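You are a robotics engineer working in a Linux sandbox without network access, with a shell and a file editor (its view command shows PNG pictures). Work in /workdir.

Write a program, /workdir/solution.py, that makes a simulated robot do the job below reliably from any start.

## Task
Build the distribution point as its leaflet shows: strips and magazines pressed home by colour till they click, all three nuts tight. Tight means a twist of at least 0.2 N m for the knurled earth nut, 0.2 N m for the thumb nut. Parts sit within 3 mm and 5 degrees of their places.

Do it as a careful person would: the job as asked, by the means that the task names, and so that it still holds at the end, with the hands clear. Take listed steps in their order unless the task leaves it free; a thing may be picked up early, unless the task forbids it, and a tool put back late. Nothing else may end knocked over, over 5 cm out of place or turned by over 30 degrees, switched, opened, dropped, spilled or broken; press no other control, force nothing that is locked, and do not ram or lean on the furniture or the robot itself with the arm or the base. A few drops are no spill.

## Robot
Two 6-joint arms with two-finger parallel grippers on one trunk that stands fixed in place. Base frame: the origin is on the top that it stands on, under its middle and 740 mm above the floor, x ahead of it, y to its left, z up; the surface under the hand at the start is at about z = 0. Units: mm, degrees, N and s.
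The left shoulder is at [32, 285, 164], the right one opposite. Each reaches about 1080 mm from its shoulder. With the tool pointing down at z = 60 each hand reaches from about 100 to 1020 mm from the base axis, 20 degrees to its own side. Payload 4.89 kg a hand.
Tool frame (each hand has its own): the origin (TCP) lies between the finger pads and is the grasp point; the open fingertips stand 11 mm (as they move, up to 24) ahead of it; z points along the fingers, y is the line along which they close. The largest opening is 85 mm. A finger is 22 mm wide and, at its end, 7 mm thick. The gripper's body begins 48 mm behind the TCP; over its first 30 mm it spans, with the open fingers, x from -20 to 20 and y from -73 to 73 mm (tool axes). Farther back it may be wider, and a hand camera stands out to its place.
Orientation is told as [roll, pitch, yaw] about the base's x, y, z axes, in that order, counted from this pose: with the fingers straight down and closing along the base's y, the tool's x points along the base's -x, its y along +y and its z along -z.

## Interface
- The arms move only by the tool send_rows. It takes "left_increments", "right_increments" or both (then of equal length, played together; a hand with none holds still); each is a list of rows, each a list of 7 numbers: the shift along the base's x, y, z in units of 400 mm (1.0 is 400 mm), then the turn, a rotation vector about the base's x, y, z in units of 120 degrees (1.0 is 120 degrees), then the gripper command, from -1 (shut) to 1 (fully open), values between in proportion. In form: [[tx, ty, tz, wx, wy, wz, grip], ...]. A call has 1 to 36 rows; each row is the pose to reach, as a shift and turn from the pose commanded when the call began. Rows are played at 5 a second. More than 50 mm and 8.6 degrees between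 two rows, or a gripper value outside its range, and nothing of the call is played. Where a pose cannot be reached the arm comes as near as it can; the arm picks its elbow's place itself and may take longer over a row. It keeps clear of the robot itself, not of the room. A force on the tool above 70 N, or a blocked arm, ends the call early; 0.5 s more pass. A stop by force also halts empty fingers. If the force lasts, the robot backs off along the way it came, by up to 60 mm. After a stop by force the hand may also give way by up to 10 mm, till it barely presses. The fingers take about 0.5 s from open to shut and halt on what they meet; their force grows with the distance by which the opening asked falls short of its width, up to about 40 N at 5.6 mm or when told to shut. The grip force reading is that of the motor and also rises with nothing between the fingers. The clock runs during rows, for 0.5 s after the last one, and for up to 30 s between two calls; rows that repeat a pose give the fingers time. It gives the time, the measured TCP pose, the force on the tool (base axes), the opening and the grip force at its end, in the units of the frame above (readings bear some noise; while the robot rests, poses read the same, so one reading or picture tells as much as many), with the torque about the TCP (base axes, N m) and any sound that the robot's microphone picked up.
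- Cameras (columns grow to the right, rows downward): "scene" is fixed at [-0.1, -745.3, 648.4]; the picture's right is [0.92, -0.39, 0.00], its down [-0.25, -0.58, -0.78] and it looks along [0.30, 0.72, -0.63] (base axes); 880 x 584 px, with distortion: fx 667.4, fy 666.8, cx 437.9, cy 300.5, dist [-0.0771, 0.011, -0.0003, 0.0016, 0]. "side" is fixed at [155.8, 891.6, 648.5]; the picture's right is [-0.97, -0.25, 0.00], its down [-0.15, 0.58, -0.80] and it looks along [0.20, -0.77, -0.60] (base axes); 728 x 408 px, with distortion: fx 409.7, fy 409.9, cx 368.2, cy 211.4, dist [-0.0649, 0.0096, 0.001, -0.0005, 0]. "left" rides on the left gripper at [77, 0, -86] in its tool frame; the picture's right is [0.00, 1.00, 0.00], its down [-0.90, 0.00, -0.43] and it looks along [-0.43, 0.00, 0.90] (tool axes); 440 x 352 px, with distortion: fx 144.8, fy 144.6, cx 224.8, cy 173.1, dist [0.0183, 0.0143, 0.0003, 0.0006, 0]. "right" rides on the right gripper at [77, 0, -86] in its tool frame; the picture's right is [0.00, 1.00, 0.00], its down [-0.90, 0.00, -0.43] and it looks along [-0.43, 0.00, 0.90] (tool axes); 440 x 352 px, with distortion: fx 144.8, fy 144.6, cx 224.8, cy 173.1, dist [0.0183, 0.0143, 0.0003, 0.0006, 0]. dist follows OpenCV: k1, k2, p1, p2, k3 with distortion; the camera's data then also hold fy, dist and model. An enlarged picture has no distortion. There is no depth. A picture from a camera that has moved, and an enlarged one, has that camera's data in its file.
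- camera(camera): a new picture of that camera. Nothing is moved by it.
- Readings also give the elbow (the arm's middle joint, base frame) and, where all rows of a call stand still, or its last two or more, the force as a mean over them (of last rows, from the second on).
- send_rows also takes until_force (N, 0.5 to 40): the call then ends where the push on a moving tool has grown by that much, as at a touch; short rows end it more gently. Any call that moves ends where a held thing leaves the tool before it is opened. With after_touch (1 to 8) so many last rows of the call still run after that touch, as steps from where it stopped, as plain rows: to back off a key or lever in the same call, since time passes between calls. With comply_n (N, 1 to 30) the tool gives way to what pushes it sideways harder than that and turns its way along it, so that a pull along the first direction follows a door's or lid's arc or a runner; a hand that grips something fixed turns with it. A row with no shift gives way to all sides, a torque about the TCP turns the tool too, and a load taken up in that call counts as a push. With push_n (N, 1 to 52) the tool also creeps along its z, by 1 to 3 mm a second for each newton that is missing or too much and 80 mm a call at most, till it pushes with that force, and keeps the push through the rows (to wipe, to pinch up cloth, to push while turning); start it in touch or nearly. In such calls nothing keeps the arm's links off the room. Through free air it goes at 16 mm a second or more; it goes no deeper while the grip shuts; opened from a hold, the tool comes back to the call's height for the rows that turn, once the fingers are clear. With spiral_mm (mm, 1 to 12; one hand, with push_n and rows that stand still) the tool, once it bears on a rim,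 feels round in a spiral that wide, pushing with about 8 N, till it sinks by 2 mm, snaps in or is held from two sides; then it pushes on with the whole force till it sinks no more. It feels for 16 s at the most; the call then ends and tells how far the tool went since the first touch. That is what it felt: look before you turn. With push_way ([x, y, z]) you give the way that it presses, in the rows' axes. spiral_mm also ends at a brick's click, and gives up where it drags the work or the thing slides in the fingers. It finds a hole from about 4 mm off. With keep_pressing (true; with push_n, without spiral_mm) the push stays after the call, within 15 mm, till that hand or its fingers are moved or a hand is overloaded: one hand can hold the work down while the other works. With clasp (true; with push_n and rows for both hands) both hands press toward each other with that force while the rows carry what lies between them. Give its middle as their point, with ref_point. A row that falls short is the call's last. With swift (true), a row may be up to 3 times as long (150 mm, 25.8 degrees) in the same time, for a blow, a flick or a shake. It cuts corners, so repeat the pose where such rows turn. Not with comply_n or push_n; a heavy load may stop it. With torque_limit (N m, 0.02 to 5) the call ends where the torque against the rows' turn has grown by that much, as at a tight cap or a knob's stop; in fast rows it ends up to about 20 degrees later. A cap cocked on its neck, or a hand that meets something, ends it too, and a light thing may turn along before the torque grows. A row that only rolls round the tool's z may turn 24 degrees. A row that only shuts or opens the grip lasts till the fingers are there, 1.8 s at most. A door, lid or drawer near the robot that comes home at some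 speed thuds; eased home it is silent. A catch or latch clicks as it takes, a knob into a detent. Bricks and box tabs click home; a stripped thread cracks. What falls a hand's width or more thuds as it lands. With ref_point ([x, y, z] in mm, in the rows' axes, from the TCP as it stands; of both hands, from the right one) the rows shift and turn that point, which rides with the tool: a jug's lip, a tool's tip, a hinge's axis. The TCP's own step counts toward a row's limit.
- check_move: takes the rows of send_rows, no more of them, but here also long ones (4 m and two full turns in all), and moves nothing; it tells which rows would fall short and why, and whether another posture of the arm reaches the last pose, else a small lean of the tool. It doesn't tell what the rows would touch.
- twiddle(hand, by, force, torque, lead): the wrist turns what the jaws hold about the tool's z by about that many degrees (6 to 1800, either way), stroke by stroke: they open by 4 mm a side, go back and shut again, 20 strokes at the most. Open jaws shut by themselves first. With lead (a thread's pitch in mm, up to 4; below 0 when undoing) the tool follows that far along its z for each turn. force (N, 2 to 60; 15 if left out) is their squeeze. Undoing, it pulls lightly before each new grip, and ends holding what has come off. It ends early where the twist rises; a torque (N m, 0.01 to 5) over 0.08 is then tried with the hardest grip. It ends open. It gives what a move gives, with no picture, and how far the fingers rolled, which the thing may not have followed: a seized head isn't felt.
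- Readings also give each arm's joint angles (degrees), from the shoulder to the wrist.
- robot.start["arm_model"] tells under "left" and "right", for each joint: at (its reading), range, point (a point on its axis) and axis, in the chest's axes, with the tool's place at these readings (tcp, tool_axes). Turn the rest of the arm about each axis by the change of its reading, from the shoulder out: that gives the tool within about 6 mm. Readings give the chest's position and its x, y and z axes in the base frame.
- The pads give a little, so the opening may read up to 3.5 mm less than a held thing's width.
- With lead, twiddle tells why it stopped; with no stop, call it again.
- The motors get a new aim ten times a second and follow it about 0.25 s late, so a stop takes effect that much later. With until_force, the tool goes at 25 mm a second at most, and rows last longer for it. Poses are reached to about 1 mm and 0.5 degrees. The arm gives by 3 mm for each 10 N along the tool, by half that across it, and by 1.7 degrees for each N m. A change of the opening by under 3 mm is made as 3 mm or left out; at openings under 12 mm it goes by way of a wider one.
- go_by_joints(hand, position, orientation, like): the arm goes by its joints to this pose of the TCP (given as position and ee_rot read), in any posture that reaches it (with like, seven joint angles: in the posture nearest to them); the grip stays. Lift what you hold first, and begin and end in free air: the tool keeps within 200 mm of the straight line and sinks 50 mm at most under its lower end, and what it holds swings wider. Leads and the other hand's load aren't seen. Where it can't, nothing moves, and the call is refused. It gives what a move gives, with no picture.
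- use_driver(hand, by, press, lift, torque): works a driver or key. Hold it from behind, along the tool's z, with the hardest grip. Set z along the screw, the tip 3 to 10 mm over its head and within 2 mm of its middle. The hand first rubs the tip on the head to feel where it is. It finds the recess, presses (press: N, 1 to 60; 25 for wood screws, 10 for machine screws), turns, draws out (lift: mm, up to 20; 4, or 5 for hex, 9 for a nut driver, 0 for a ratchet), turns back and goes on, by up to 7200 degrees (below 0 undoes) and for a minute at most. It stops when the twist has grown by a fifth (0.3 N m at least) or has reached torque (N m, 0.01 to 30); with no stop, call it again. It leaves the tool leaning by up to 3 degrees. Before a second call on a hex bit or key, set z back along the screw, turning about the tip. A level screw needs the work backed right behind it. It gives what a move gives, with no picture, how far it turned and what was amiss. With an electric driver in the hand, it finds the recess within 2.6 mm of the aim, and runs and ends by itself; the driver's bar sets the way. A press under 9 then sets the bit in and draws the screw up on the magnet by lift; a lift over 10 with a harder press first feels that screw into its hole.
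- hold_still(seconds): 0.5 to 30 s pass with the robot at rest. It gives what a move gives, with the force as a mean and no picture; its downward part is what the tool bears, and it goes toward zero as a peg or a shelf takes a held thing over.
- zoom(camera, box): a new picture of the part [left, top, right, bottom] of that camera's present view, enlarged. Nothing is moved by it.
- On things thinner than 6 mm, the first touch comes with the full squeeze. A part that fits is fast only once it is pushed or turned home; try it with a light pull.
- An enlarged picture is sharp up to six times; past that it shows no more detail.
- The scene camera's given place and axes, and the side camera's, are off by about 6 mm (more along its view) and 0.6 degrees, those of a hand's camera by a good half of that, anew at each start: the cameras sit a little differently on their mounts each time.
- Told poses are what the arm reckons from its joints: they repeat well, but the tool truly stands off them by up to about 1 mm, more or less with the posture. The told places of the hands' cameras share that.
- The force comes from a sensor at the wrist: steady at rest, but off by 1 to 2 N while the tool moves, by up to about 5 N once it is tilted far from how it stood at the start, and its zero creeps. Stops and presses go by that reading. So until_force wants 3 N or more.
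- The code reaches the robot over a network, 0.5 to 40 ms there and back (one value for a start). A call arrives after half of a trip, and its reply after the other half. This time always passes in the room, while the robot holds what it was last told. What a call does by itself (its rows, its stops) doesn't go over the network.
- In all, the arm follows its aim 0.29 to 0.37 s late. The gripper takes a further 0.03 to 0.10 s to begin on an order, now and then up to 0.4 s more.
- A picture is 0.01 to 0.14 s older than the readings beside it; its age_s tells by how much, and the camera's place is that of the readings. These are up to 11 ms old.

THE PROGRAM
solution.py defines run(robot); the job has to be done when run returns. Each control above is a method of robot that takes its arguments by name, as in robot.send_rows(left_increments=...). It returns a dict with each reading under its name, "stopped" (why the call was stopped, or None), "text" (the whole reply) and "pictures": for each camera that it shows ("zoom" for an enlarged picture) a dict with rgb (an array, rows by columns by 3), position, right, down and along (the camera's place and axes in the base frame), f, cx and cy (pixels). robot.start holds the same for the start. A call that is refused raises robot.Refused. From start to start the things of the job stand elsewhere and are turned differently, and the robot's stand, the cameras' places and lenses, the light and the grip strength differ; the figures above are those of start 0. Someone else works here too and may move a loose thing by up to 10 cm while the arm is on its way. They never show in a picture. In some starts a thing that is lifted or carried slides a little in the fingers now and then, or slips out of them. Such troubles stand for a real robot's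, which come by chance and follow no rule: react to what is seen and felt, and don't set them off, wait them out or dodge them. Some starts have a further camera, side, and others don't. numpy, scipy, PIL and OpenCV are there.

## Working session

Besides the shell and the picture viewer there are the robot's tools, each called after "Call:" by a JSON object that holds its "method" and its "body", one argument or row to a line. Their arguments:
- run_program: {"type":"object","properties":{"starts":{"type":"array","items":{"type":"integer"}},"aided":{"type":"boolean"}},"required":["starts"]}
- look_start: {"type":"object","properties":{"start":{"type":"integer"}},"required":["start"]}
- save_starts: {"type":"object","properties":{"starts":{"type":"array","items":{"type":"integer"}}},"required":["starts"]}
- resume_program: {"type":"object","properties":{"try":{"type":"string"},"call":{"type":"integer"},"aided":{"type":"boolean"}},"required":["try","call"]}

Start 0 reads:
time_s: 0.0
left_position: [529.6, 186.6, 380.2]
left_ee_rot: [0.0, 0.0, 0.1]
left_force: [0.0, 0.0, 0.0]
left_moment: [0.0, 0.0, 0.0]
left_width: 85.3
left_finger_force: 0.1
left_joint angles: [11.6, 2.1, 0.0, 83.0, 85.2, 90.0, 11.7]
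left_elbow: [74.0, 410.0, 589.0]
right_position: [513.1, -281.9, 272.0]
right_ee_rot: [0.0, 0.0, 0.0]
right_force: [0.0, 0.0, 0.0]
right_moment: [0.0, 0.0, 0.0]
right_width: 85.3
right_finger_force: 0.0
right_joint angles: [0.5, -4.1, 0.0, 105.0, 100.9, 90.0, 0.5]
right_elbow: [29.1, -413.1, 588.0]
chest position: [-0.1, -0.1, 164.0]
chest axes: [[1.0, 0.0, 0.0], [0.0, 1.0, 0.0], [0.0, 0.0, 1.0]]
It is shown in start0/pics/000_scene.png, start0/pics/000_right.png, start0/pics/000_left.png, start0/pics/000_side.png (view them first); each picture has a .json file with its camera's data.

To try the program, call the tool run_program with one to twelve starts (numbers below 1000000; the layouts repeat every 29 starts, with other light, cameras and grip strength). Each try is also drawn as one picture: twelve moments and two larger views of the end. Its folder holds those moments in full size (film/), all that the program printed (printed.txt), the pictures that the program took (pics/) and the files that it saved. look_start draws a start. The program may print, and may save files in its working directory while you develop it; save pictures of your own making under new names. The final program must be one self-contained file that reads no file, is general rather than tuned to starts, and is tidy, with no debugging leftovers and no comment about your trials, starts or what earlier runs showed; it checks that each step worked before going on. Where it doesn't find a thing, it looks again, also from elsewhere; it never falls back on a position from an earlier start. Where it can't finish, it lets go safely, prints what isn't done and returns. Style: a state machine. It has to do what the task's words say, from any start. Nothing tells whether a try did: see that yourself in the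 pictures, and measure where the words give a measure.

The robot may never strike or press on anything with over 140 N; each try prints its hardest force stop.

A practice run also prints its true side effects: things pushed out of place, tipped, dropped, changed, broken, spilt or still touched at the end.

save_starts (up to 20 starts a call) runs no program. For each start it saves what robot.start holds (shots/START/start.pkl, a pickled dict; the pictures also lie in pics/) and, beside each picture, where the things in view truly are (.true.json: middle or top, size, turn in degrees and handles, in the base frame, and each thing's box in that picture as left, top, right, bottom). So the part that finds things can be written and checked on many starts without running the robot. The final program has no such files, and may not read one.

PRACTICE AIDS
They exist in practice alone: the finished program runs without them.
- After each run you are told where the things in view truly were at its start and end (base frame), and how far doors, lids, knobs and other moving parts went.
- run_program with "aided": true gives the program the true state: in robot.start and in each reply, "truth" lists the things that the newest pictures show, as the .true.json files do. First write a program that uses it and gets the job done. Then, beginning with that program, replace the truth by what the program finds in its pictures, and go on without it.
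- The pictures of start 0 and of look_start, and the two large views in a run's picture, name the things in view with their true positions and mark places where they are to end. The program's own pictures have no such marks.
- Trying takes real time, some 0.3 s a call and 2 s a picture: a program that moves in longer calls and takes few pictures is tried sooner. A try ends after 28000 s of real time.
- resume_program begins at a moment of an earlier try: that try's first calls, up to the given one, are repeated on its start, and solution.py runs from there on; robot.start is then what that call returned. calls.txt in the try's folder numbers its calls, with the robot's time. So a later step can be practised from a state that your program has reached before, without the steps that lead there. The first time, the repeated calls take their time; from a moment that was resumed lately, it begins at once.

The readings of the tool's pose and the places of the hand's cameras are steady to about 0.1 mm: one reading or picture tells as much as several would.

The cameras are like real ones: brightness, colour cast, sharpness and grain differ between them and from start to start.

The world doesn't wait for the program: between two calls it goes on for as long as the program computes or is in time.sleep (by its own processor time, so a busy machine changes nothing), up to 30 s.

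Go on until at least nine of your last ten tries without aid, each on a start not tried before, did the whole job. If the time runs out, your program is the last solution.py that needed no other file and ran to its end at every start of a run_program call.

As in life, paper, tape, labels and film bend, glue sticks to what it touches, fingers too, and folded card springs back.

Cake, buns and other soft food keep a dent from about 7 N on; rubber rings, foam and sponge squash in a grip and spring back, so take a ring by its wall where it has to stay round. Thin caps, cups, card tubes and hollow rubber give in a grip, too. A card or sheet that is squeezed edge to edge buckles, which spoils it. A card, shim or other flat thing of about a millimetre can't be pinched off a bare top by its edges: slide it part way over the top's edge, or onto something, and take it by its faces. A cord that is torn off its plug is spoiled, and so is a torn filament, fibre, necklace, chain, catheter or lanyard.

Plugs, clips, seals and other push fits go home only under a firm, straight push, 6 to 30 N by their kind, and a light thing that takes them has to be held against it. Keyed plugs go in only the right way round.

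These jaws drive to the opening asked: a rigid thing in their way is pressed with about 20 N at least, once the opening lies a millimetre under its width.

```bash
cd /workdir; ls -laR . | head -60; cat start0/pics/*.json | head -150; nproc; free -g; python3 -V
```

```text
.:
total 16
drwxr-xr-x  4 agent agent 4096 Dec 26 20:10 .
drwxr-xr-x 22 root  root  4096 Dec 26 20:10 ..
drwxr-xr-x  2 agent agent 4096 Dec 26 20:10 pics
drwxr-xr-x  3 agent agent 4096 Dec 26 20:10 start0

./pics:
total 8
drwxr-xr-x 2 agent agent 4096 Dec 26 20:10 .
drwxr-xr-x 4 agent agent 4096 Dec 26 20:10 ..

./start0:
total 12
drwxr-xr-x 3 agent agent 4096 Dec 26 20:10 .
drwxr-xr-x 4 agent agent 4096 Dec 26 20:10 ..
drwxr-xr-x 2 agent agent 4096 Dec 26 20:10 pics

./start0/pics:
total 1696
drwxr-xr-x 2 agent agent   4096 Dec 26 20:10 .
drwxr-xr-x 3 agent agent   4096 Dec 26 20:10 ..
-rw-r--r-- 1 agent agent    264 Jan  1  1970 000_left.json
-rw-r--r-- 1 agent agent 233900 Jan  1  1970 000_left.png
-rw-r--r-- 1 agent agent    269 Jan  1  1970 000_right.json
-rw-r--r-- 1 agent agent 246112 Jan  1  1970 000_right.png
-rw-r--r-- 1 agent agent    271 Jan  1  1970 000_scene.json
-rw-r--r-- 1 agent agent 735564 Jan  1  1970 000_scene.png
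-rw-r--r-- 1 agent agent    274 Jan  1  1970 000_side.json
-rw-r--r-- 1 agent agent 485573 Jan  1  1970 000_side.png
{"position": [452.2, 186.0, 465.0], "right": [-0.0019, 1.0, 0.0002], "down": [0.9029, 0.0015, 0.43], "along": [0.43, 0.001, -0.9029], "f": 144.8, "cx": 224.8, "cy": 173.1, "fy": 144.6, "dist": [0.0183, 0.0143, 0.0003, 0.0006, 0], "model": "radial", "age_s": 0.072}{"position": [436.4, -282.3, 358.7], "right": [-0.0003, 1.0, 0.0017], "down": [0.903, -0.0004, 0.4298], "along": [0.4298, 0.0018, -0.903], "f": 144.8, "cx": 224.8, "cy": 173.1, "fy": 144.6, "dist": [0.0183, 0.0143, 0.0003, 0.0006, 0], "model": "radial", "age_s": 0.074}{"position": [-0.1, -745.3, 648.4], "right": [0.9203, -0.3912, 0.0], "down": [-0.246, -0.5788, -0.7774], "along": [0.3041, 0.7155, -0.629], "f": 667.4, "cx": 437.9, "cy": 300.5, "fy": 666.8, "dist": [-0.0771, 0.011, -0.0003, 0.0016, 0], "model": "radial", "age_s": 0.071}{"position": [155.8, 891.6, 648.5], "right": [-0.9692, -0.2464, 0.0], "down": [-0.1486, 0.5842, -0.7979], "along": [0.1966, -0.7733, -0.6028], "f": 409.7, "cx": 368.2, "cy": 211.4, "fy": 409.9, "dist": [-0.0649, 0.0096, 0.001, -0.0005, 0], "model": "radial", "age_s": 0.071}2
               total        used        free      shared  buff/cache   available
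Mem:               3           0           3           0           0           3
Swap:              0           0           0
Python 3.13.15
```

View /workdir/start0/pics/000_scene.png

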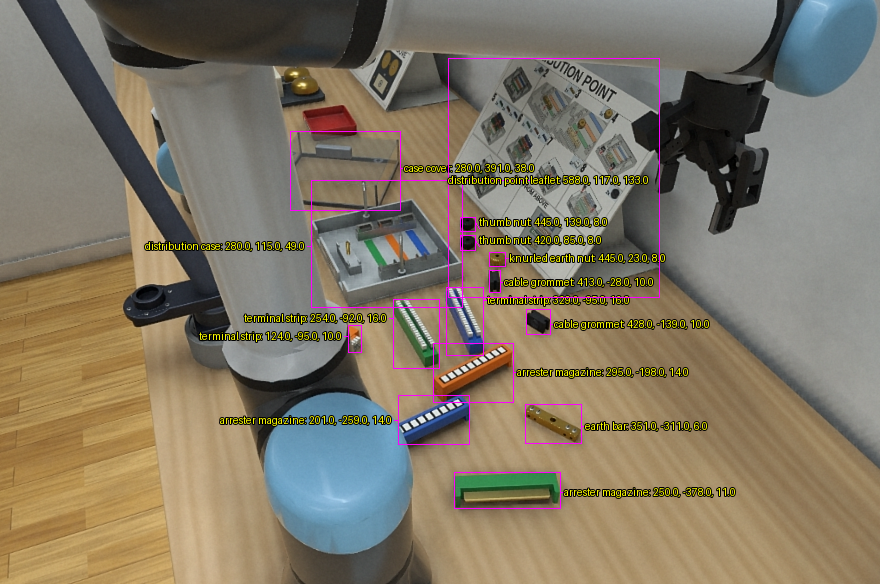

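View /workdir/start0/pics/000_right.png

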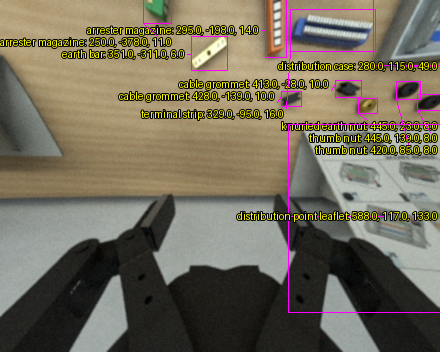

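View /workdir/start0/pics/000_left.png

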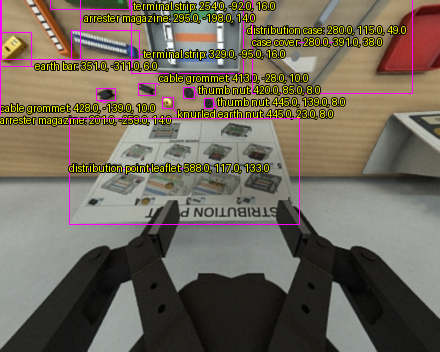

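View /workdir/start0/pics/000_side.png

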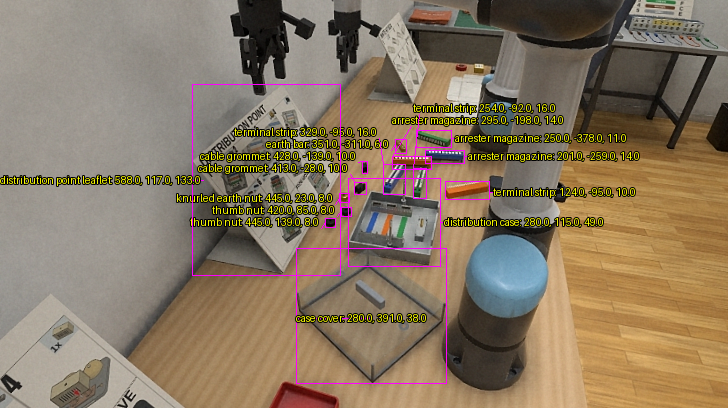

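Call:
{"method": "save_starts", "body": {
  "starts": [0,1,2,3,4,5,6,7,8,9,10,11,12,13,14,15,16,17,18,19]
}}

```text
shots/0: start.pkl, pics/000_scene.true.json, pics/000_right.true.json, pics/000_left.true.json, pics/000_side.true.json
shots/1: start.pkl, pics/000_scene.true.json, pics/000_right.true.json, pics/000_left.true.json, pics/000_side.true.json
shots/2: start.pkl, pics/000_scene.true.json, pics/000_right.true.json, pics/000_left.true.json, pics/000_side.true.json
shots/3: start.pkl, pics/000_scene.true.json, pics/000_right.true.json, pics/000_left.true.json, pics/000_side.true.json
shots/4: start.pkl, pics/000_scene.true.json, pics/000_right.true.json, pics/000_left.true.json, pics/000_side.true.json
shots/5: start.pkl, pics/000_scene.true.json, pics/000_right.true.json, pics/000_left.true.json, pics/000_side.true.json
shots/6: start.pkl, pics/000_scene.true.json, pics/000_right.true.json, pics/000_left.true.json, pics/000_side.true.json
shots/7: start.pkl, pics/000_scene.true.json, pics/000_right.true.json, pics/000_left.true.json, pics/000_side.true.json
shots/8: start.pkl, pics/000_scene.true.json, pics/000_right.true.json, pics/000_left.true.json, pics/000_side.true.json
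shots/9: start.pkl, pics/000_scene.true.json, pics/000_right.true.json, pics/000_left.true.json, pics/000_side.true.json
shots/10: start.pkl, pics/000_scene.true.json, pics/000_right.true.json, pics/000_left.true.json, pics/000_side.true.json
shots/11: start.pkl, pics/000_scene.true.json, pics/000_right.true.json, pics/000_left.true.json, pics/000_side.true.json
shots/12: start.pkl, pics/000_scene.true.json, pics/000_right.true.json, pics/000_left.true.json, pics/000_side.true.json
shots/13: start.pkl, pics/000_scene.true.json, pics/000_right.true.json, pics/000_left.true.json, pics/000_side.true.json
shots/14: start.pkl, pics/000_scene.true.json, pics/000_right.true.json, pics/000_left.true.json, pics/000_side.true.json
shots/15: start.pkl, pics/000_scene.true.json, pics/000_right.true.json, pics/000_left.true.json, pics/000_side.true.json
shots/16: start.pkl, pics/000_scene.true.json, pics/000_right.true.json, pics/000_left.true.json, pics/000_side.true.json
shots/17: start.pkl, pics/000_scene.true.json, pics/000_right.true.json, pics/000_left.true.json, pics/000_side.true.json
shots/18: start.pkl, pics/000_scene.true.json, pics/000_right.true.json, pics/000_left.true.json, pics/000_side.true.json
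shots/19: start.pkl, pics/000_scene.true.json, pics/000_right.true.json, pics/000_left.true.json, pics/000_side.true.json
```

Call:
{"method": "save_starts", "body": {
  "starts": [20,21,22,23,24,25,26,27,28,29,30,31]
}}

```text
shots/20: start.pkl, pics/000_scene.true.json, pics/000_right.true.json, pics/000_left.true.json, pics/000_side.true.json
shots/21: start.pkl, pics/000_scene.true.json, pics/000_right.true.json, pics/000_left.true.json, pics/000_side.true.json
shots/22: start.pkl, pics/000_scene.true.json, pics/000_right.true.json, pics/000_left.true.json, pics/000_side.true.json
shots/23: start.pkl, pics/000_scene.true.json, pics/000_right.true.json, pics/000_left.true.json, pics/000_side.true.json
shots/24: start.pkl, pics/000_scene.true.json, pics/000_right.true.json, pics/000_left.true.json, pics/000_side.true.json
shots/25: start.pkl, pics/000_scene.true.json, pics/000_right.true.json, pics/000_left.true.json, pics/000_side.true.json
shots/26: start.pkl, pics/000_scene.true.json, pics/000_right.true.json, pics/000_left.true.json, pics/000_side.true.json
shots/27: start.pkl, pics/000_scene.true.json, pics/000_right.true.json, pics/000_left.true.json, pics/000_side.true.json
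shots/28: start.pkl, pics/000_scene.true.json, pics/000_right.true.json, pics/000_left.true.json, pics/000_side.true.json
shots/29: start.pkl, pics/000_scene.true.json, pics/000_right.true.json, pics/000_left.true.json, pics/000_side.true.json
shots/30: start.pkl, pics/000_scene.true.json, pics/000_right.true.json, pics/000_left.true.json, pics/000_side.true.json
shots/31: start.pkl, pics/000_scene.true.json, pics/000_right.true.json, pics/000_left.true.json, pics/000_side.true.json
```

```bash
cd /workdir; ls shots/0 shots/0/pics; cat shots/0/pics/000_scene.true.json; echo; python3 -c "
import pickle
s=pickle.load(open('shots/0/start.pkl','rb'))
for k,v in s.items():
    if k=='pictures':
        for c,p in v.items():
            print(c,{kk:(vv.shape if kk=='rgb' else vv) for kk,vv in p.items()})
    else: print(k,repr(v))
"; pip list 2>/dev/null
```

```text
shots/0:
pics
start.pkl

shots/0/pics:
000_left.json
000_left.png
000_left.true.json
000_right.json
000_right.png
000_right.true.json
000_scene.json
000_scene.png
000_scene.true.json
000_side.json
000_side.png
000_side.true.json
{"time_s": 0.0, "things": [{"name": "distribution case", "centre": [280.0, 115.0, 49.0], "size": [212.0, 188.0, 98.0], "yaw": -90.0, "tilt": 0, "foot_top_z": [0.0, 98.0], "box": [311, 180, 462, 307]}, {"name": "cable grommet", "centre": [413.0, -28.0, 10.0], "size": [32.0, 15.0, 19.0], "yaw": -111.0, "tilt": 0, "foot_top_z": [0.0, 19.0], "box": [489, 270, 500, 292]}, {"name": "cable grommet", "centre": [428.0, -139.0, 10.0], "size": [32.0, 15.0, 19.0], "yaw": -69.0, "tilt": 0, "foot_top_z": [0.0, 19.0], "box": [526, 309, 550, 334]}, {"name": "earth bar", "centre": [351.0, -311.0, 6.0], "size": [72.0, 14.0, 12.0], "yaw": -60.0, "tilt": 0, "foot_top_z": [0.0, 12.0], "box": [525, 404, 581, 443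]}, {"name": "case cover", "centre": [280.0, 391.0, 38.0], "size": [212.0, 188.0, 76.0], "yaw": 147.0, "tilt": 0, "foot_top_z": [0.0, 76.0], "box": [290, 131, 400, 210]}, {"name": "terminal strip", "centre": [329.0, -95.0, 16.0], "size": [124.0, 20.0, 32.0], "yaw": -98.0, "tilt": 0, "foot_top_z": [0.0, 32.0], "box": [446, 287, 483, 355]}, {"name": "arrester magazine", "centre": [201.0, -259.0, 14.0], "size": [116.0, 22.0, 28.0], "yaw": 9.0, "tilt": 0, "foot_top_z": [0.0, 28.0], "box": [398, 395, 469, 444]}, {"name": "terminal strip", "centre": [124.0, -95.0, 10.0], "size": [124.0, 20.0, 32.0], "yaw": 31.0, "tilt": 90, "foot_top_z": [0.0, 20.0], "box": [348, 325, 361, 352]}, {"name": "arrester magazine", "centre": [295.0, -198.0, 14.0], "size": [116.0, 22.0, 28.0], "yaw": 12.0, "tilt": 0, "foot_top_z": [0.0, 28.0], "box": [433, 343, 513, 402]}, {"name": "terminal strip", "centre": [254.0, -92.0, 16.0], "size": [124.0, 20.0, 32.0], "yaw": -90.0, "tilt": 0, "foot_top_z": [0.0, 32.0], "box": [393, 299, 439, 368]}, {"name": "arrester magazine", "centre": [250.0, -378.0, 11.0], "size": [116.0, 22.0, 28.0], "yaw": 160.0, "tilt": 90, "foot_top_z": [0.0, 22.0], "box": [454, 472, 560, 508]}, {"name": "knurled earth nut", "centre": [445.0, 23.0, 8.0], "size": [26.0, 26.0, 16.0], "yaw": -93.0, "tilt": 0, "foot_top_z": [0.0, 16.0], "box": [489, 252, 505, 266]}, {"name": "thumb nut", "centre": [445.0, 139.0, 8.0], "size": [26.0, 26.0, 16.0], "yaw": 150.0, "tilt": 0, "foot_top_z": [0.0, 16.0], "box": [460, 217, 475, 231]}, {"name": "thumb nut", "centre": [420.0, 85.0, 8.0], "size": [26.0, 26.0, 16.0], "yaw": -108.0, "tilt": 0, "foot_top_z": [0.0, 16.0], "box": [460, 235, 475, 250]}, {"name": "distribution point leaflet", "centre": [588.0, 117.0, 133.0], "size": [420.0, 193.0, 265.0], "yaw":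 -90.0, "tilt": 0, "foot_top_z": [0.0, 265.0], "box": [448, 58, 659, 297]}]}
stopped None
text 'time_s: 0.0\nleft_position: [529.6, 186.6, 380.2]\nleft_ee_rot: [0.0, 0.0, 0.1]\nleft_force: [0.0, 0.0, 0.0]\nleft_moment: [0.0, 0.0, 0.0]\nleft_width: 85.3\nleft_finger_force: 0.1\nleft_joint angles: [11.6, 2.1, 0.0, 83.0, 85.2, 90.0, 11.7]\nleft_elbow: [74.0, 410.0, 589.0]\nright_position: [513.1, -281.9, 272.0]\nright_ee_rot: [0.0, 0.0, 0.0]\nright_force: [0.0, 0.0, 0.0]\nright_moment: [0.0, 0.0, 0.0]\nright_width: 85.3\nright_finger_force: 0.0\nright_joint angles: [0.5, -4.1, 0.0, 105.0, 100.9, 90.0, 0.5]\nright_elbow: [29.1, -413.1, 588.0]\nchest position: [-0.1, -0.1, 164.0]\nchest axes: [[1.0, 0.0, 0.0], [0.0, 1.0, 0.0], [0.0, 0.0, 1.0]]'
time_s 0.0
left_position [529.6, 186.6, 380.2]
left_ee_rot [0.0, 0.0, 0.1]
left_force [0.0, 0.0, 0.0]
left_moment [0.0, 0.0, 0.0]
left_width 85.3
left_finger_force 0.1
left_joint angles [11.6, 2.1, 0.0, 83.0, 85.2, 90.0, 11.7]
left_elbow [74.0, 410.0, 589.0]
right_position [513.1, -281.9, 272.0]
right_ee_rot [0.0, 0.0, 0.0]
right_force [0.0, 0.0, 0.0]
right_moment [0.0, 0.0, 0.0]
right_width 85.3
right_finger_force 0.0
right_joint angles [0.5, -4.1, 0.0, 105.0, 100.9, 90.0, 0.5]
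right_elbow [29.1, -413.1, 588.0]
chest position [-0.1, -0.1, 164.0]
chest axes [[1.0, 0.0, 0.0], [0.0, 1.0, 0.0], [0.0, 0.0, 1.0]]
scene {'position': array([-1.000e-01, -7.453e+02,  6.484e+02]), 'right': array([ 0.9203, -0.3912,  0.    ]), 'down': array([-0.246 , -0.5788, -0.7774]), 'along': array([ 0.3041,  0.7155, -0.629 ]), 'f': 667.4, 'cx': 437.9, 'cy': 300.5, 'fy': 666.8, 'dist': array([-0.0771,  0.011 , -0.0003,  0.0016,  0.    ]), 'model': 'radial', 'age_s': 0.071, 'rgb': (584, 880, 3)}
right {'position': array([ 436.4, -282.3,  358.7]), 'right': array([-3.0e-04,  1.0e+00,  1.7e-03]), 'down': array([ 9.030e-01, -4.000e-04,  4.298e-01]), 'along': array([ 0.4298,  0.0018, -0.903 ]), 'f': 144.8, 'cx': 224.8, 'cy': 173.1, 'fy': 144.6, 'dist': array([0.0183, 0.0143, 0.0003, 0.0006, 0.    ]), 'model': 'radial', 'age_s': 0.074, 'rgb': (352, 440, 3)}
left {'position': array([452.2, 186. , 465. ]), 'right': array([-1.9e-03,  1.0e+00,  2.0e-04]), 'down': array([0.9029, 0.0015, 0.43  ]), 'along': array([ 0.43  ,  0.001 , -0.9029]), 'f': 144.8, 'cx': 224.8, 'cy': 173.1, 'fy': 144.6, 'dist': array([0.0183, 0.0143, 0.0003, 0.0006, 0.    ]), 'model': 'radial', 'age_s': 0.072, 'rgb': (352, 440, 3)}
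side {'position': array([155.8, 891.6, 648.5]), 'right': array([-0.9692, -0.2464,  0.    ]), 'down': array([-0.1486,  0.5842, -0.7979]), 'along': array([ 0.1966, -0.7733, -0.6028]), 'f': 409.7, 'cx': 368.2, 'cy': 211.4, 'fy': 409.9, 'dist': array([-0.0649,  0.0096,  0.001 , -0.0005,  0.    ]), 'model': 'radial', 'age_s': 0.071, 'rgb': (408, 728, 3)}
arm_model {'left': {'at': [11.61, 2.15, 0.0, 82.99, 85.18, 89.98, 11.68], 'range': [[-170.0, 170.0], [-95.0, 112.0], [0.0, 0.0], [2.0, 164.0], [-66.0, 273.0], [-170.0, 170.0], [-175.0, 175.0]], 'point': [[60.0, 420.0, 0.0], [32.2, 284.8, 0.0], [32.2, 284.8, 0.0], [74.2, 409.9, 424.7], [456.8, 331.4, 458.0], [431.3, 207.0, 458.0], [529.3, 186.8, 358.0]], 'axis': [[0.0, 0.0, -1.0], [0.2012, 0.9796, 0.0], [0.0, 0.0, 0.0], [0.2012, 0.9796, 0.0], [-0.2012, -0.9796, 0.0], [0.9796, -0.2012, 0.0008], [-0.0007, 0.0005, 1.0]], 'slides': [False, False, False, False, False, False, False], 'tcp': [529.4, 186.7, 216.0], 'tool_axes': [[-1.0, -0.0013, -0.0007], [-0.0013, 1.0, -0.0005], [0.0007, -0.0005, -1.0]]}, 'right': {'at': [0.49, -4.14, 0.0, 104.99, 100.85, 89.95, 0.49], 'range': [[-170.0, 170.0], [-95.0, 112.0], [0.0, 0.0], [2.0, 164.0], [-66.0, 273.0], [-170.0, 170.0], [-175.0, 175.0]], 'point': [[60.0, -420.0, 0.0], [58.8, -282.0, 0.0], [58.8, -282.0, 0.0], [29.2, -413.3, 423.9], [414.2, -410.0, 350.1], [413.1, -283.0, 350.1], [513.2, -282.0, 250.2]], 'axis': [[0.0, 0.0, 1.0], [-0.0085, 1.0, 0.0], [0.0, 0.0, 0.0], [-0.0085, 1.0, 0.0], [0.0085, -1.0, 0.0], [-1.0, -0.0085, -0.0001], [0.0001, 0.0008, -1.0]], 'slides': [False, False, False, False, False, False, False], 'tcp': [513.2, -281.9, 108.1], 'tool_axes': [[-1.0, 0.0, -0.0001], [0.0, 1.0, 0.0008], [0.0001, 0.0008, -1.0]]}}
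```

```bash
cd /workdir; python3 -c "
import json,glob,pickle
for s in range(32):
    th={}
    for c in ['scene','side','left','right']:
        try:
            for t in json.load(open(f'shots/{s}/pics/000_{c}.true.json'))['things']:
                th[(t['name'],tuple(t['centre']))]=t
        except FileNotFoundError: print('no',c)
    st=pickle.load(open(f'shots/{s}/start.pkl','rb'))
    print('== ',s,st['left_position'],st['right_position'],st['left_ee_rot'],st['right_ee_rot'],st['chest position'], st['pictures']['left']['f'], st['pictures']['left']['rgb'].shape, st['pictures']['scene']['position'], st['pictures']['scene']['f'])
    for k in sorted(th):
        t=th[k]; print('   ',t['name'],t['centre'],t['size'],t['yaw'],t['tilt'])
" > layouts.txt; head -120 layouts.txt; python3 -c "import numpy,scipy,cv2,PIL;print(numpy.__version__,scipy.__version__,cv2.__version__,PIL.__version__)"; python3 -c "import matplotlib" ; python3 -c "import mujoco"; python3 -c "import torch"; python3 -c "import sklearn"; which gcc g++ cc
```

```text
==  0 [529.6, 186.6, 380.2] [513.1, -281.9, 272.0] [0.0, 0.0, 0.1] [0.0, 0.0, 0.0] [-0.1, -0.1, 164.0] 144.8 (352, 440, 3) [-1.000e-01 -7.453e+02  6.484e+02] 667.4
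    arrester magazine [201.0, -259.0, 14.0] [116.0, 22.0, 28.0] 9.0 0
    arrester magazine [250.0, -378.0, 11.0] [116.0, 22.0, 28.0] 160.0 90
    arrester magazine [295.0, -198.0, 14.0] [116.0, 22.0, 28.0] 12.0 0
    cable grommet [413.0, -28.0, 10.0] [32.0, 15.0, 19.0] -111.0 0
    cable grommet [428.0, -139.0, 10.0] [32.0, 15.0, 19.0] -69.0 0
    case cover [280.0, 391.0, 38.0] [212.0, 188.0, 76.0] 147.0 0
    distribution case [280.0, 115.0, 49.0] [212.0, 188.0, 98.0] -90.0 0
    distribution point leaflet [588.0, 117.0, 133.0] [420.0, 193.0, 265.0] -90.0 0
    earth bar [351.0, -311.0, 6.0] [72.0, 14.0, 12.0] -60.0 0
    knurled earth nut [445.0, 23.0, 8.0] [26.0, 26.0, 16.0] -93.0 0
    terminal strip [124.0, -95.0, 10.0] [124.0, 20.0, 32.0] 31.0 90
    terminal strip [254.0, -92.0, 16.0] [124.0, 20.0, 32.0] -90.0 0
    terminal strip [329.0, -95.0, 16.0] [124.0, 20.0, 32.0] -98.0 0
    thumb nut [420.0, 85.0, 8.0] [26.0, 26.0, 16.0] -108.0 0
    thumb nut [445.0, 139.0, 8.0] [26.0, 26.0, 16.0] 150.0 0
==  1 [582.9, 175.1, 293.0] [653.1, -282.1, 292.1] [0.0, -0.1, -0.1] [0.0, 0.0, 0.0] [0.2, -0.0, 164.0] 144.8 (352, 440, 3) [ 478.2 -832.4  684. ] 609.7
    arrester magazine [227.0, -261.0, 14.0] [116.0, 22.0, 28.0] 10.0 0
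    arrester magazine [377.0, -294.0, 14.0] [116.0, 22.0, 28.0] -5.0 0
    arrester magazine [387.0, -437.0, 11.0] [116.0, 22.0, 28.0] -150.0 90
    cable grommet [133.0, 36.0, 10.0] [32.0, 15.0, 19.0] 124.0 0
    cable grommet [496.0, -134.0, 10.0] [32.0, 15.0, 19.0] -36.0 0
    case cover [283.0, 363.0, 38.0] [212.0, 188.0, 76.0] -141.0 0
    distribution case [312.0, 66.0, 49.0] [212.0, 188.0, 98.0] -96.0 0
    distribution point leaflet [631.0, 94.0, 133.0] [420.0, 193.0, 265.0] -90.0 0
    earth bar [419.0, -240.0, 6.0] [72.0, 14.0, 12.0] 23.0 0
    knurled earth nut [474.0, -55.0, 8.0] [26.0, 26.0, 16.0] 70.0 0
    terminal strip [155.0, -186.0, 10.0] [124.0, 20.0, 32.0] 169.0 90
    terminal strip [261.0, -141.0, 16.0] [124.0, 20.0, 32.0] -98.0 0
    terminal strip [419.0, -138.0, 16.0] [124.0, 20.0, 32.0] -78.0 0
    thumb nut [470.0, 42.0, 8.0] [26.0, 26.0, 16.0] -123.0 0
    thumb nut [472.0, 213.0, 8.0] [26.0, 26.0, 16.0] -125.0 0
==  2 [544.8, 135.2, 284.4] [552.6, -494.2, 285.7] [0.0, 0.0, 0.1] [0.0, -0.1, 0.0] [0.0, 0.0, 164.0] 144.8 (352, 440, 3) [ 375.9 -576.2 1012.6] 620.6
    arrester magazine [198.0, -212.0, 14.0] [116.0, 22.0, 28.0] -3.0 0
    arrester magazine [300.0, -388.0, 11.0] [116.0, 22.0, 28.0] -12.0 90
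    arrester magazine [328.0, -290.0, 14.0] [116.0, 22.0, 28.0] 2.0 0
    cable grommet [487.0, -21.0, 10.0] [32.0, 15.0, 19.0] 75.0 0
    cable grommet [568.0, -286.0, 10.0] [32.0, 15.0, 19.0] 8.0 0
    case cover [306.0, 380.0, 38.0] [212.0, 188.0, 76.0] 23.0 0
    distribution case [304.0, 94.0, 49.0] [212.0, 188.0, 98.0] -103.0 0
    distribution point leaflet [626.0, 65.0, 133.0] [420.0, 193.0, 265.0] -90.0 0
    earth bar [431.0, -392.0, 6.0] [72.0, 14.0, 12.0] -28.0 0
    knurled earth nut [339.0, -73.0, 8.0] [26.0, 26.0, 16.0] -101.0 0
    terminal strip [229.0, -119.0, 10.0] [124.0, 20.0, 32.0] 93.0 90
    terminal strip [315.0, -185.0, 16.0] [124.0, 20.0, 32.0] -101.0 0
    terminal strip [401.0, -182.0, 16.0] [124.0, 20.0, 32.0] -101.0 0
    thumb nut [489.0, 167.0, 8.0] [26.0, 26.0, 16.0] -28.0 0
    thumb nut [490.0, 48.0, 8.0] [26.0, 26.0, 16.0] -179.0 0
==  3 [388.0, -20.4, 374.4] [469.8, -446.9, 362.7] [0.0, 0.0, 0.1] [0.0, 0.0, 0.0] [-0.0, 0.1, 164.0] 144.8 (352, 440, 3) [298.3 622.9 813.3] 745.3
    arrester magazine [236.0, -449.0, 11.0] [116.0, 22.0, 28.0] 22.0 90
    arrester magazine [316.0, -368.0, 14.0] [116.0, 22.0, 28.0] -2.0 0
    arrester magazine [449.0, -369.0, 11.0] [116.0, 22.0, 28.0] 157.0 90
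    cable grommet [235.0, -176.0, 10.0] [32.0, 15.0, 19.0] 70.0 0
    cable grommet [493.0, -132.0, 10.0] [32.0, 15.0, 19.0] -124.0 0
    case cover [236.0, 231.0, 38.0] [212.0, 188.0, 76.0] 156.0 0
    distribution case [330.0, -35.0, 49.0] [212.0, 188.0, 98.0] -90.0 0
    distribution point leaflet [626.0, -35.0, 133.0] [420.0, 193.0, 265.0] -90.0 0
    earth bar [205.0, -338.0, 6.0] [72.0, 14.0, 12.0] 124.0 0
    knurled earth nut [389.0, -205.0, 8.0] [26.0, 26.0, 16.0] 71.0 0
    terminal strip [136.0, -146.0, 10.0] [124.0, 20.0, 32.0] -179.0 90
    terminal strip [317.0, -257.0, 16.0] [124.0, 20.0, 32.0] -102.0 0
    terminal strip [441.0, -261.0, 10.0] [124.0, 20.0, 32.0] -6.0 90
    thumb nut [461.0, 65.0, 8.0] [26.0, 26.0, 16.0] 56.0 0
    thumb nut [468.0, -63.0, 8.0] [26.0, 26.0, 16.0] 123.0 0
==  4 [465.5, 93.6, 366.6] [508.7, -393.9, 335.2] [0.0, 0.0, 0.1] [-0.2, 0.0, 0.3] [-0.1, 0.2, 164.0] 144.8 (352, 440, 3) [  21.4   85.2 1168.2] 690.1
    arrester magazine [301.0, -299.0, 14.0] [116.0, 22.0, 28.0] 6.0 0
    arrester magazine [317.0, -235.0, 14.0] [116.0, 22.0, 28.0] 7.0 0
    arrester magazine [419.0, -393.0, 11.0] [116.0, 22.0, 28.0] -80.0 90
    cable grommet [355.0, -147.0, 10.0] [32.0, 15.0, 19.0] -11.0 0
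    cable grommet [455.0, -249.0, 10.0] [32.0, 15.0, 19.0] -153.0 0
    case cover [359.0, 358.0, 38.0] [212.0, 188.0, 76.0] -117.0 0
    distribution case [319.0, 78.0, 49.0] [212.0, 188.0, 98.0] -94.0 0
    distribution point leaflet [629.0, 64.0, 133.0] [420.0, 193.0, 265.0] -91.0 0
    earth bar [178.0, -295.0, 6.0] [72.0, 14.0, 12.0] -147.0 0
    knurled earth nut [477.0, -75.0, 8.0] [26.0, 26.0, 16.0] 62.0 0
    terminal strip [119.0, -62.0, 10.0] [124.0, 20.0, 32.0] 91.0 90
    terminal strip [229.0, -111.0, 10.0] [124.0, 20.0, 32.0] 21.0 90
    terminal strip [416.0, -131.0, 16.0] [124.0, 20.0, 32.0] -75.0 0
    thumb nut [473.0, 148.0, 8.0] [26.0, 26.0, 16.0] -105.0 0
    thumb nut [491.0, -2.0, 8.0] [26.0, 26.0, 16.0] -83.0 0
==  5 [541.5, 145.7, 368.6] [526.5, -279.9, 330.9] [0.0, 0.1, 0.0] [0.0, 0.0, 0.0] [0.1, -0.1, 163.9] 144.8 (352, 440, 3) [148.8 884.1 676.6] 558.3
    arrester magazine [161.0, -265.0, 14.0] [116.0, 22.0, 28.0] 7.0 0
    arrester magazine [256.0, -188.0, 14.0] [116.0, 22.0, 28.0] 2.0 0
    arrester magazine [308.0, -370.0, 11.0] [116.0, 22.0, 28.0] -108.0 90
    cable grommet [375.0, -312.0, 10.0] [32.0, 15.0, 19.0] -163.0 0
    cable grommet [404.0, -59.0, 10.0] [32.0, 15.0, 19.0] -71.0 0
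    case cover [284.0, 390.0, 38.0] [212.0, 188.0, 76.0] 66.0 0
    distribution case [260.0, 115.0, 49.0] [212.0, 188.0, 98.0] -92.0 0
    distribution point leaflet [578.0, 84.0, 133.0] [420.0, 193.0, 265.0] -91.0 0
    earth bar [403.0, -154.0, 6.0] [72.0, 14.0, 12.0] -63.0 0
    knurled earth nut [399.0, 13.0, 8.0] [26.0, 26.0, 16.0] 74.0 0
    terminal strip [151.0, -90.0, 10.0] [124.0, 20.0, 32.0] -177.0 90
    terminal strip [256.0, -85.0, 16.0] [124.0, 20.0, 32.0] -79.0 0
    terminal strip [344.0, -107.0, 16.0] [124.0, 20.0, 32.0] -88.0 0
    thumb nut [400.0, 193.0, 8.0] [26.0, 26.0, 16.0] -130.0 0
    thumb nut [407.0, 109.0, 8.0] [26.0, 26.0, 16.0] 107.0 0
==  6 [560.6, -19.6, 312.2] [480.1, -396.4, 305.8] [0.0, 0.0, 0.1] [-0.1, 0.0, 0.0] [-0.2, 0.1, 163.9] 144.8 (352, 440, 3) [ -341.2 -1040.1   882.7] 745.3
    arrester magazine [269.0, -467.0, 11.0] [116.0, 22.0, 28.0] 175.0 90
    arrester magazine [301.0, -402.0, 14.0] [116.0, 22.0, 28.0] 10.0 0
    arrester magazine [318.0, -334.0, 14.0] [116.0, 22.0, 28.0] 3.0 0
    cable grommet [494.0, -353.0, 10.0] [32.0, 15.0, 19.0] -150.0 0
    cable grommet [553.0, -359.0, 10.0] [32.0, 15.0, 19.0] -180.0 0
    case cover [332.0, 253.0, 38.0] [212.0, 188.0, 76.0] 179.0 0
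    distribution case [321.0, -44.0, 49.0] [212.0, 188.0, 98.0] -92.0 0
    distribution point leaflet [625.0, 6.0, 133.0] [420.0, 193.0, 265.0] -92.0 0
    earth bar [75.0, -71.0, 6.0] [72.0, 14.0, 12.0] 43.0 0
    knurled earth nut [470.0, -78.0, 8.0] [26.0, 26.0, 16.0] -106.0 0
    terminal strip [149.0, -179.0, 16.0] [124.0, 20.0, 32.0] -94.0 0
    terminal strip [344.0, -230.0, 16.0] [124.0, 20.0, 32.0] -97.0 0
    terminal strip [399.0, -242.0, 16.0] [124.0, 20.0, 32.0] -100.0 0
    thumb nut [338.0, 109.0, 8.0] [26.0, 26.0, 16.0] -2.0 0
    thumb nut [477.0, 8.0, 8.0] [26.0, 26.0, 16.0] -47.0 0
==  7 [611.9, 55.3, 283.0] [653.2, -281.9, 282.9] [0.1, 0.0, 0.0] [0.0, 0.0, 0.1] [-0.2, -0.0, 163.8] 144.8 (352, 440, 3) [381.3 785.2 749.7] 660.8
    arrester magazine [245.0, -333.0, 14.0] [116.0, 22.0, 28.0] 14.0 0
    arrester magazine [285.0, -445.0, 11.0] [116.0, 22.0, 28.0] -70.0 90
    arrester magazine [407.0, -274.0, 14.0] [116.0, 22.0, 28.0] 31.0 0
    cable grommet [152.0, 2.0, 10.0] [32.0, 15.0, 19.0] 70.0 0
    cable grommet [473.0, 125.0, 10.0] [32.0, 15.0, 19.0] -116.0 0
    case cover [274.0, 382.0, 38.0] [212.0, 188.0, 76.0] -174.0 0
    distribution case [330.0, 65.0, 49.0] [212.0, 188.0, 98.0] -90.0 0
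2.3.5 1.16.1 4.12.0 12.3.0Traceback (most recent call last):
  File "<string>", line 13, in <module>
    t=th[k]; print('   ',t['name'],t['centre'],t['size'],t['yaw'],t['tilt'])
                                               ~^^^^^^^^
KeyError: 'size'
Traceback (most recent call last):
  File "<string>", line 1, in <module>
    import matplotlib
ModuleNotFoundError: No module named 'matplotlib'
Traceback (most recent call last):
  File "<string>", line 1, in <module>
    import torch
ModuleNotFoundError: No module named 'torch'
Traceback (most recent call last):
  File "<string>", line 1, in <module>
    import sklearn
ModuleNotFoundError: No module named 'sklearn'
which: no gcc in (/usr/local/sbin:/usr/local/bin:/usr/sbin:/usr/bin:/sbin:/bin)
which: no g++ in (/usr/local/sbin:/usr/local/bin:/usr/sbin:/usr/bin:/sbin:/bin)
which: no cc in (/usr/local/sbin:/usr/local/bin:/usr/sbin:/usr/bin:/sbin:/bin)
```

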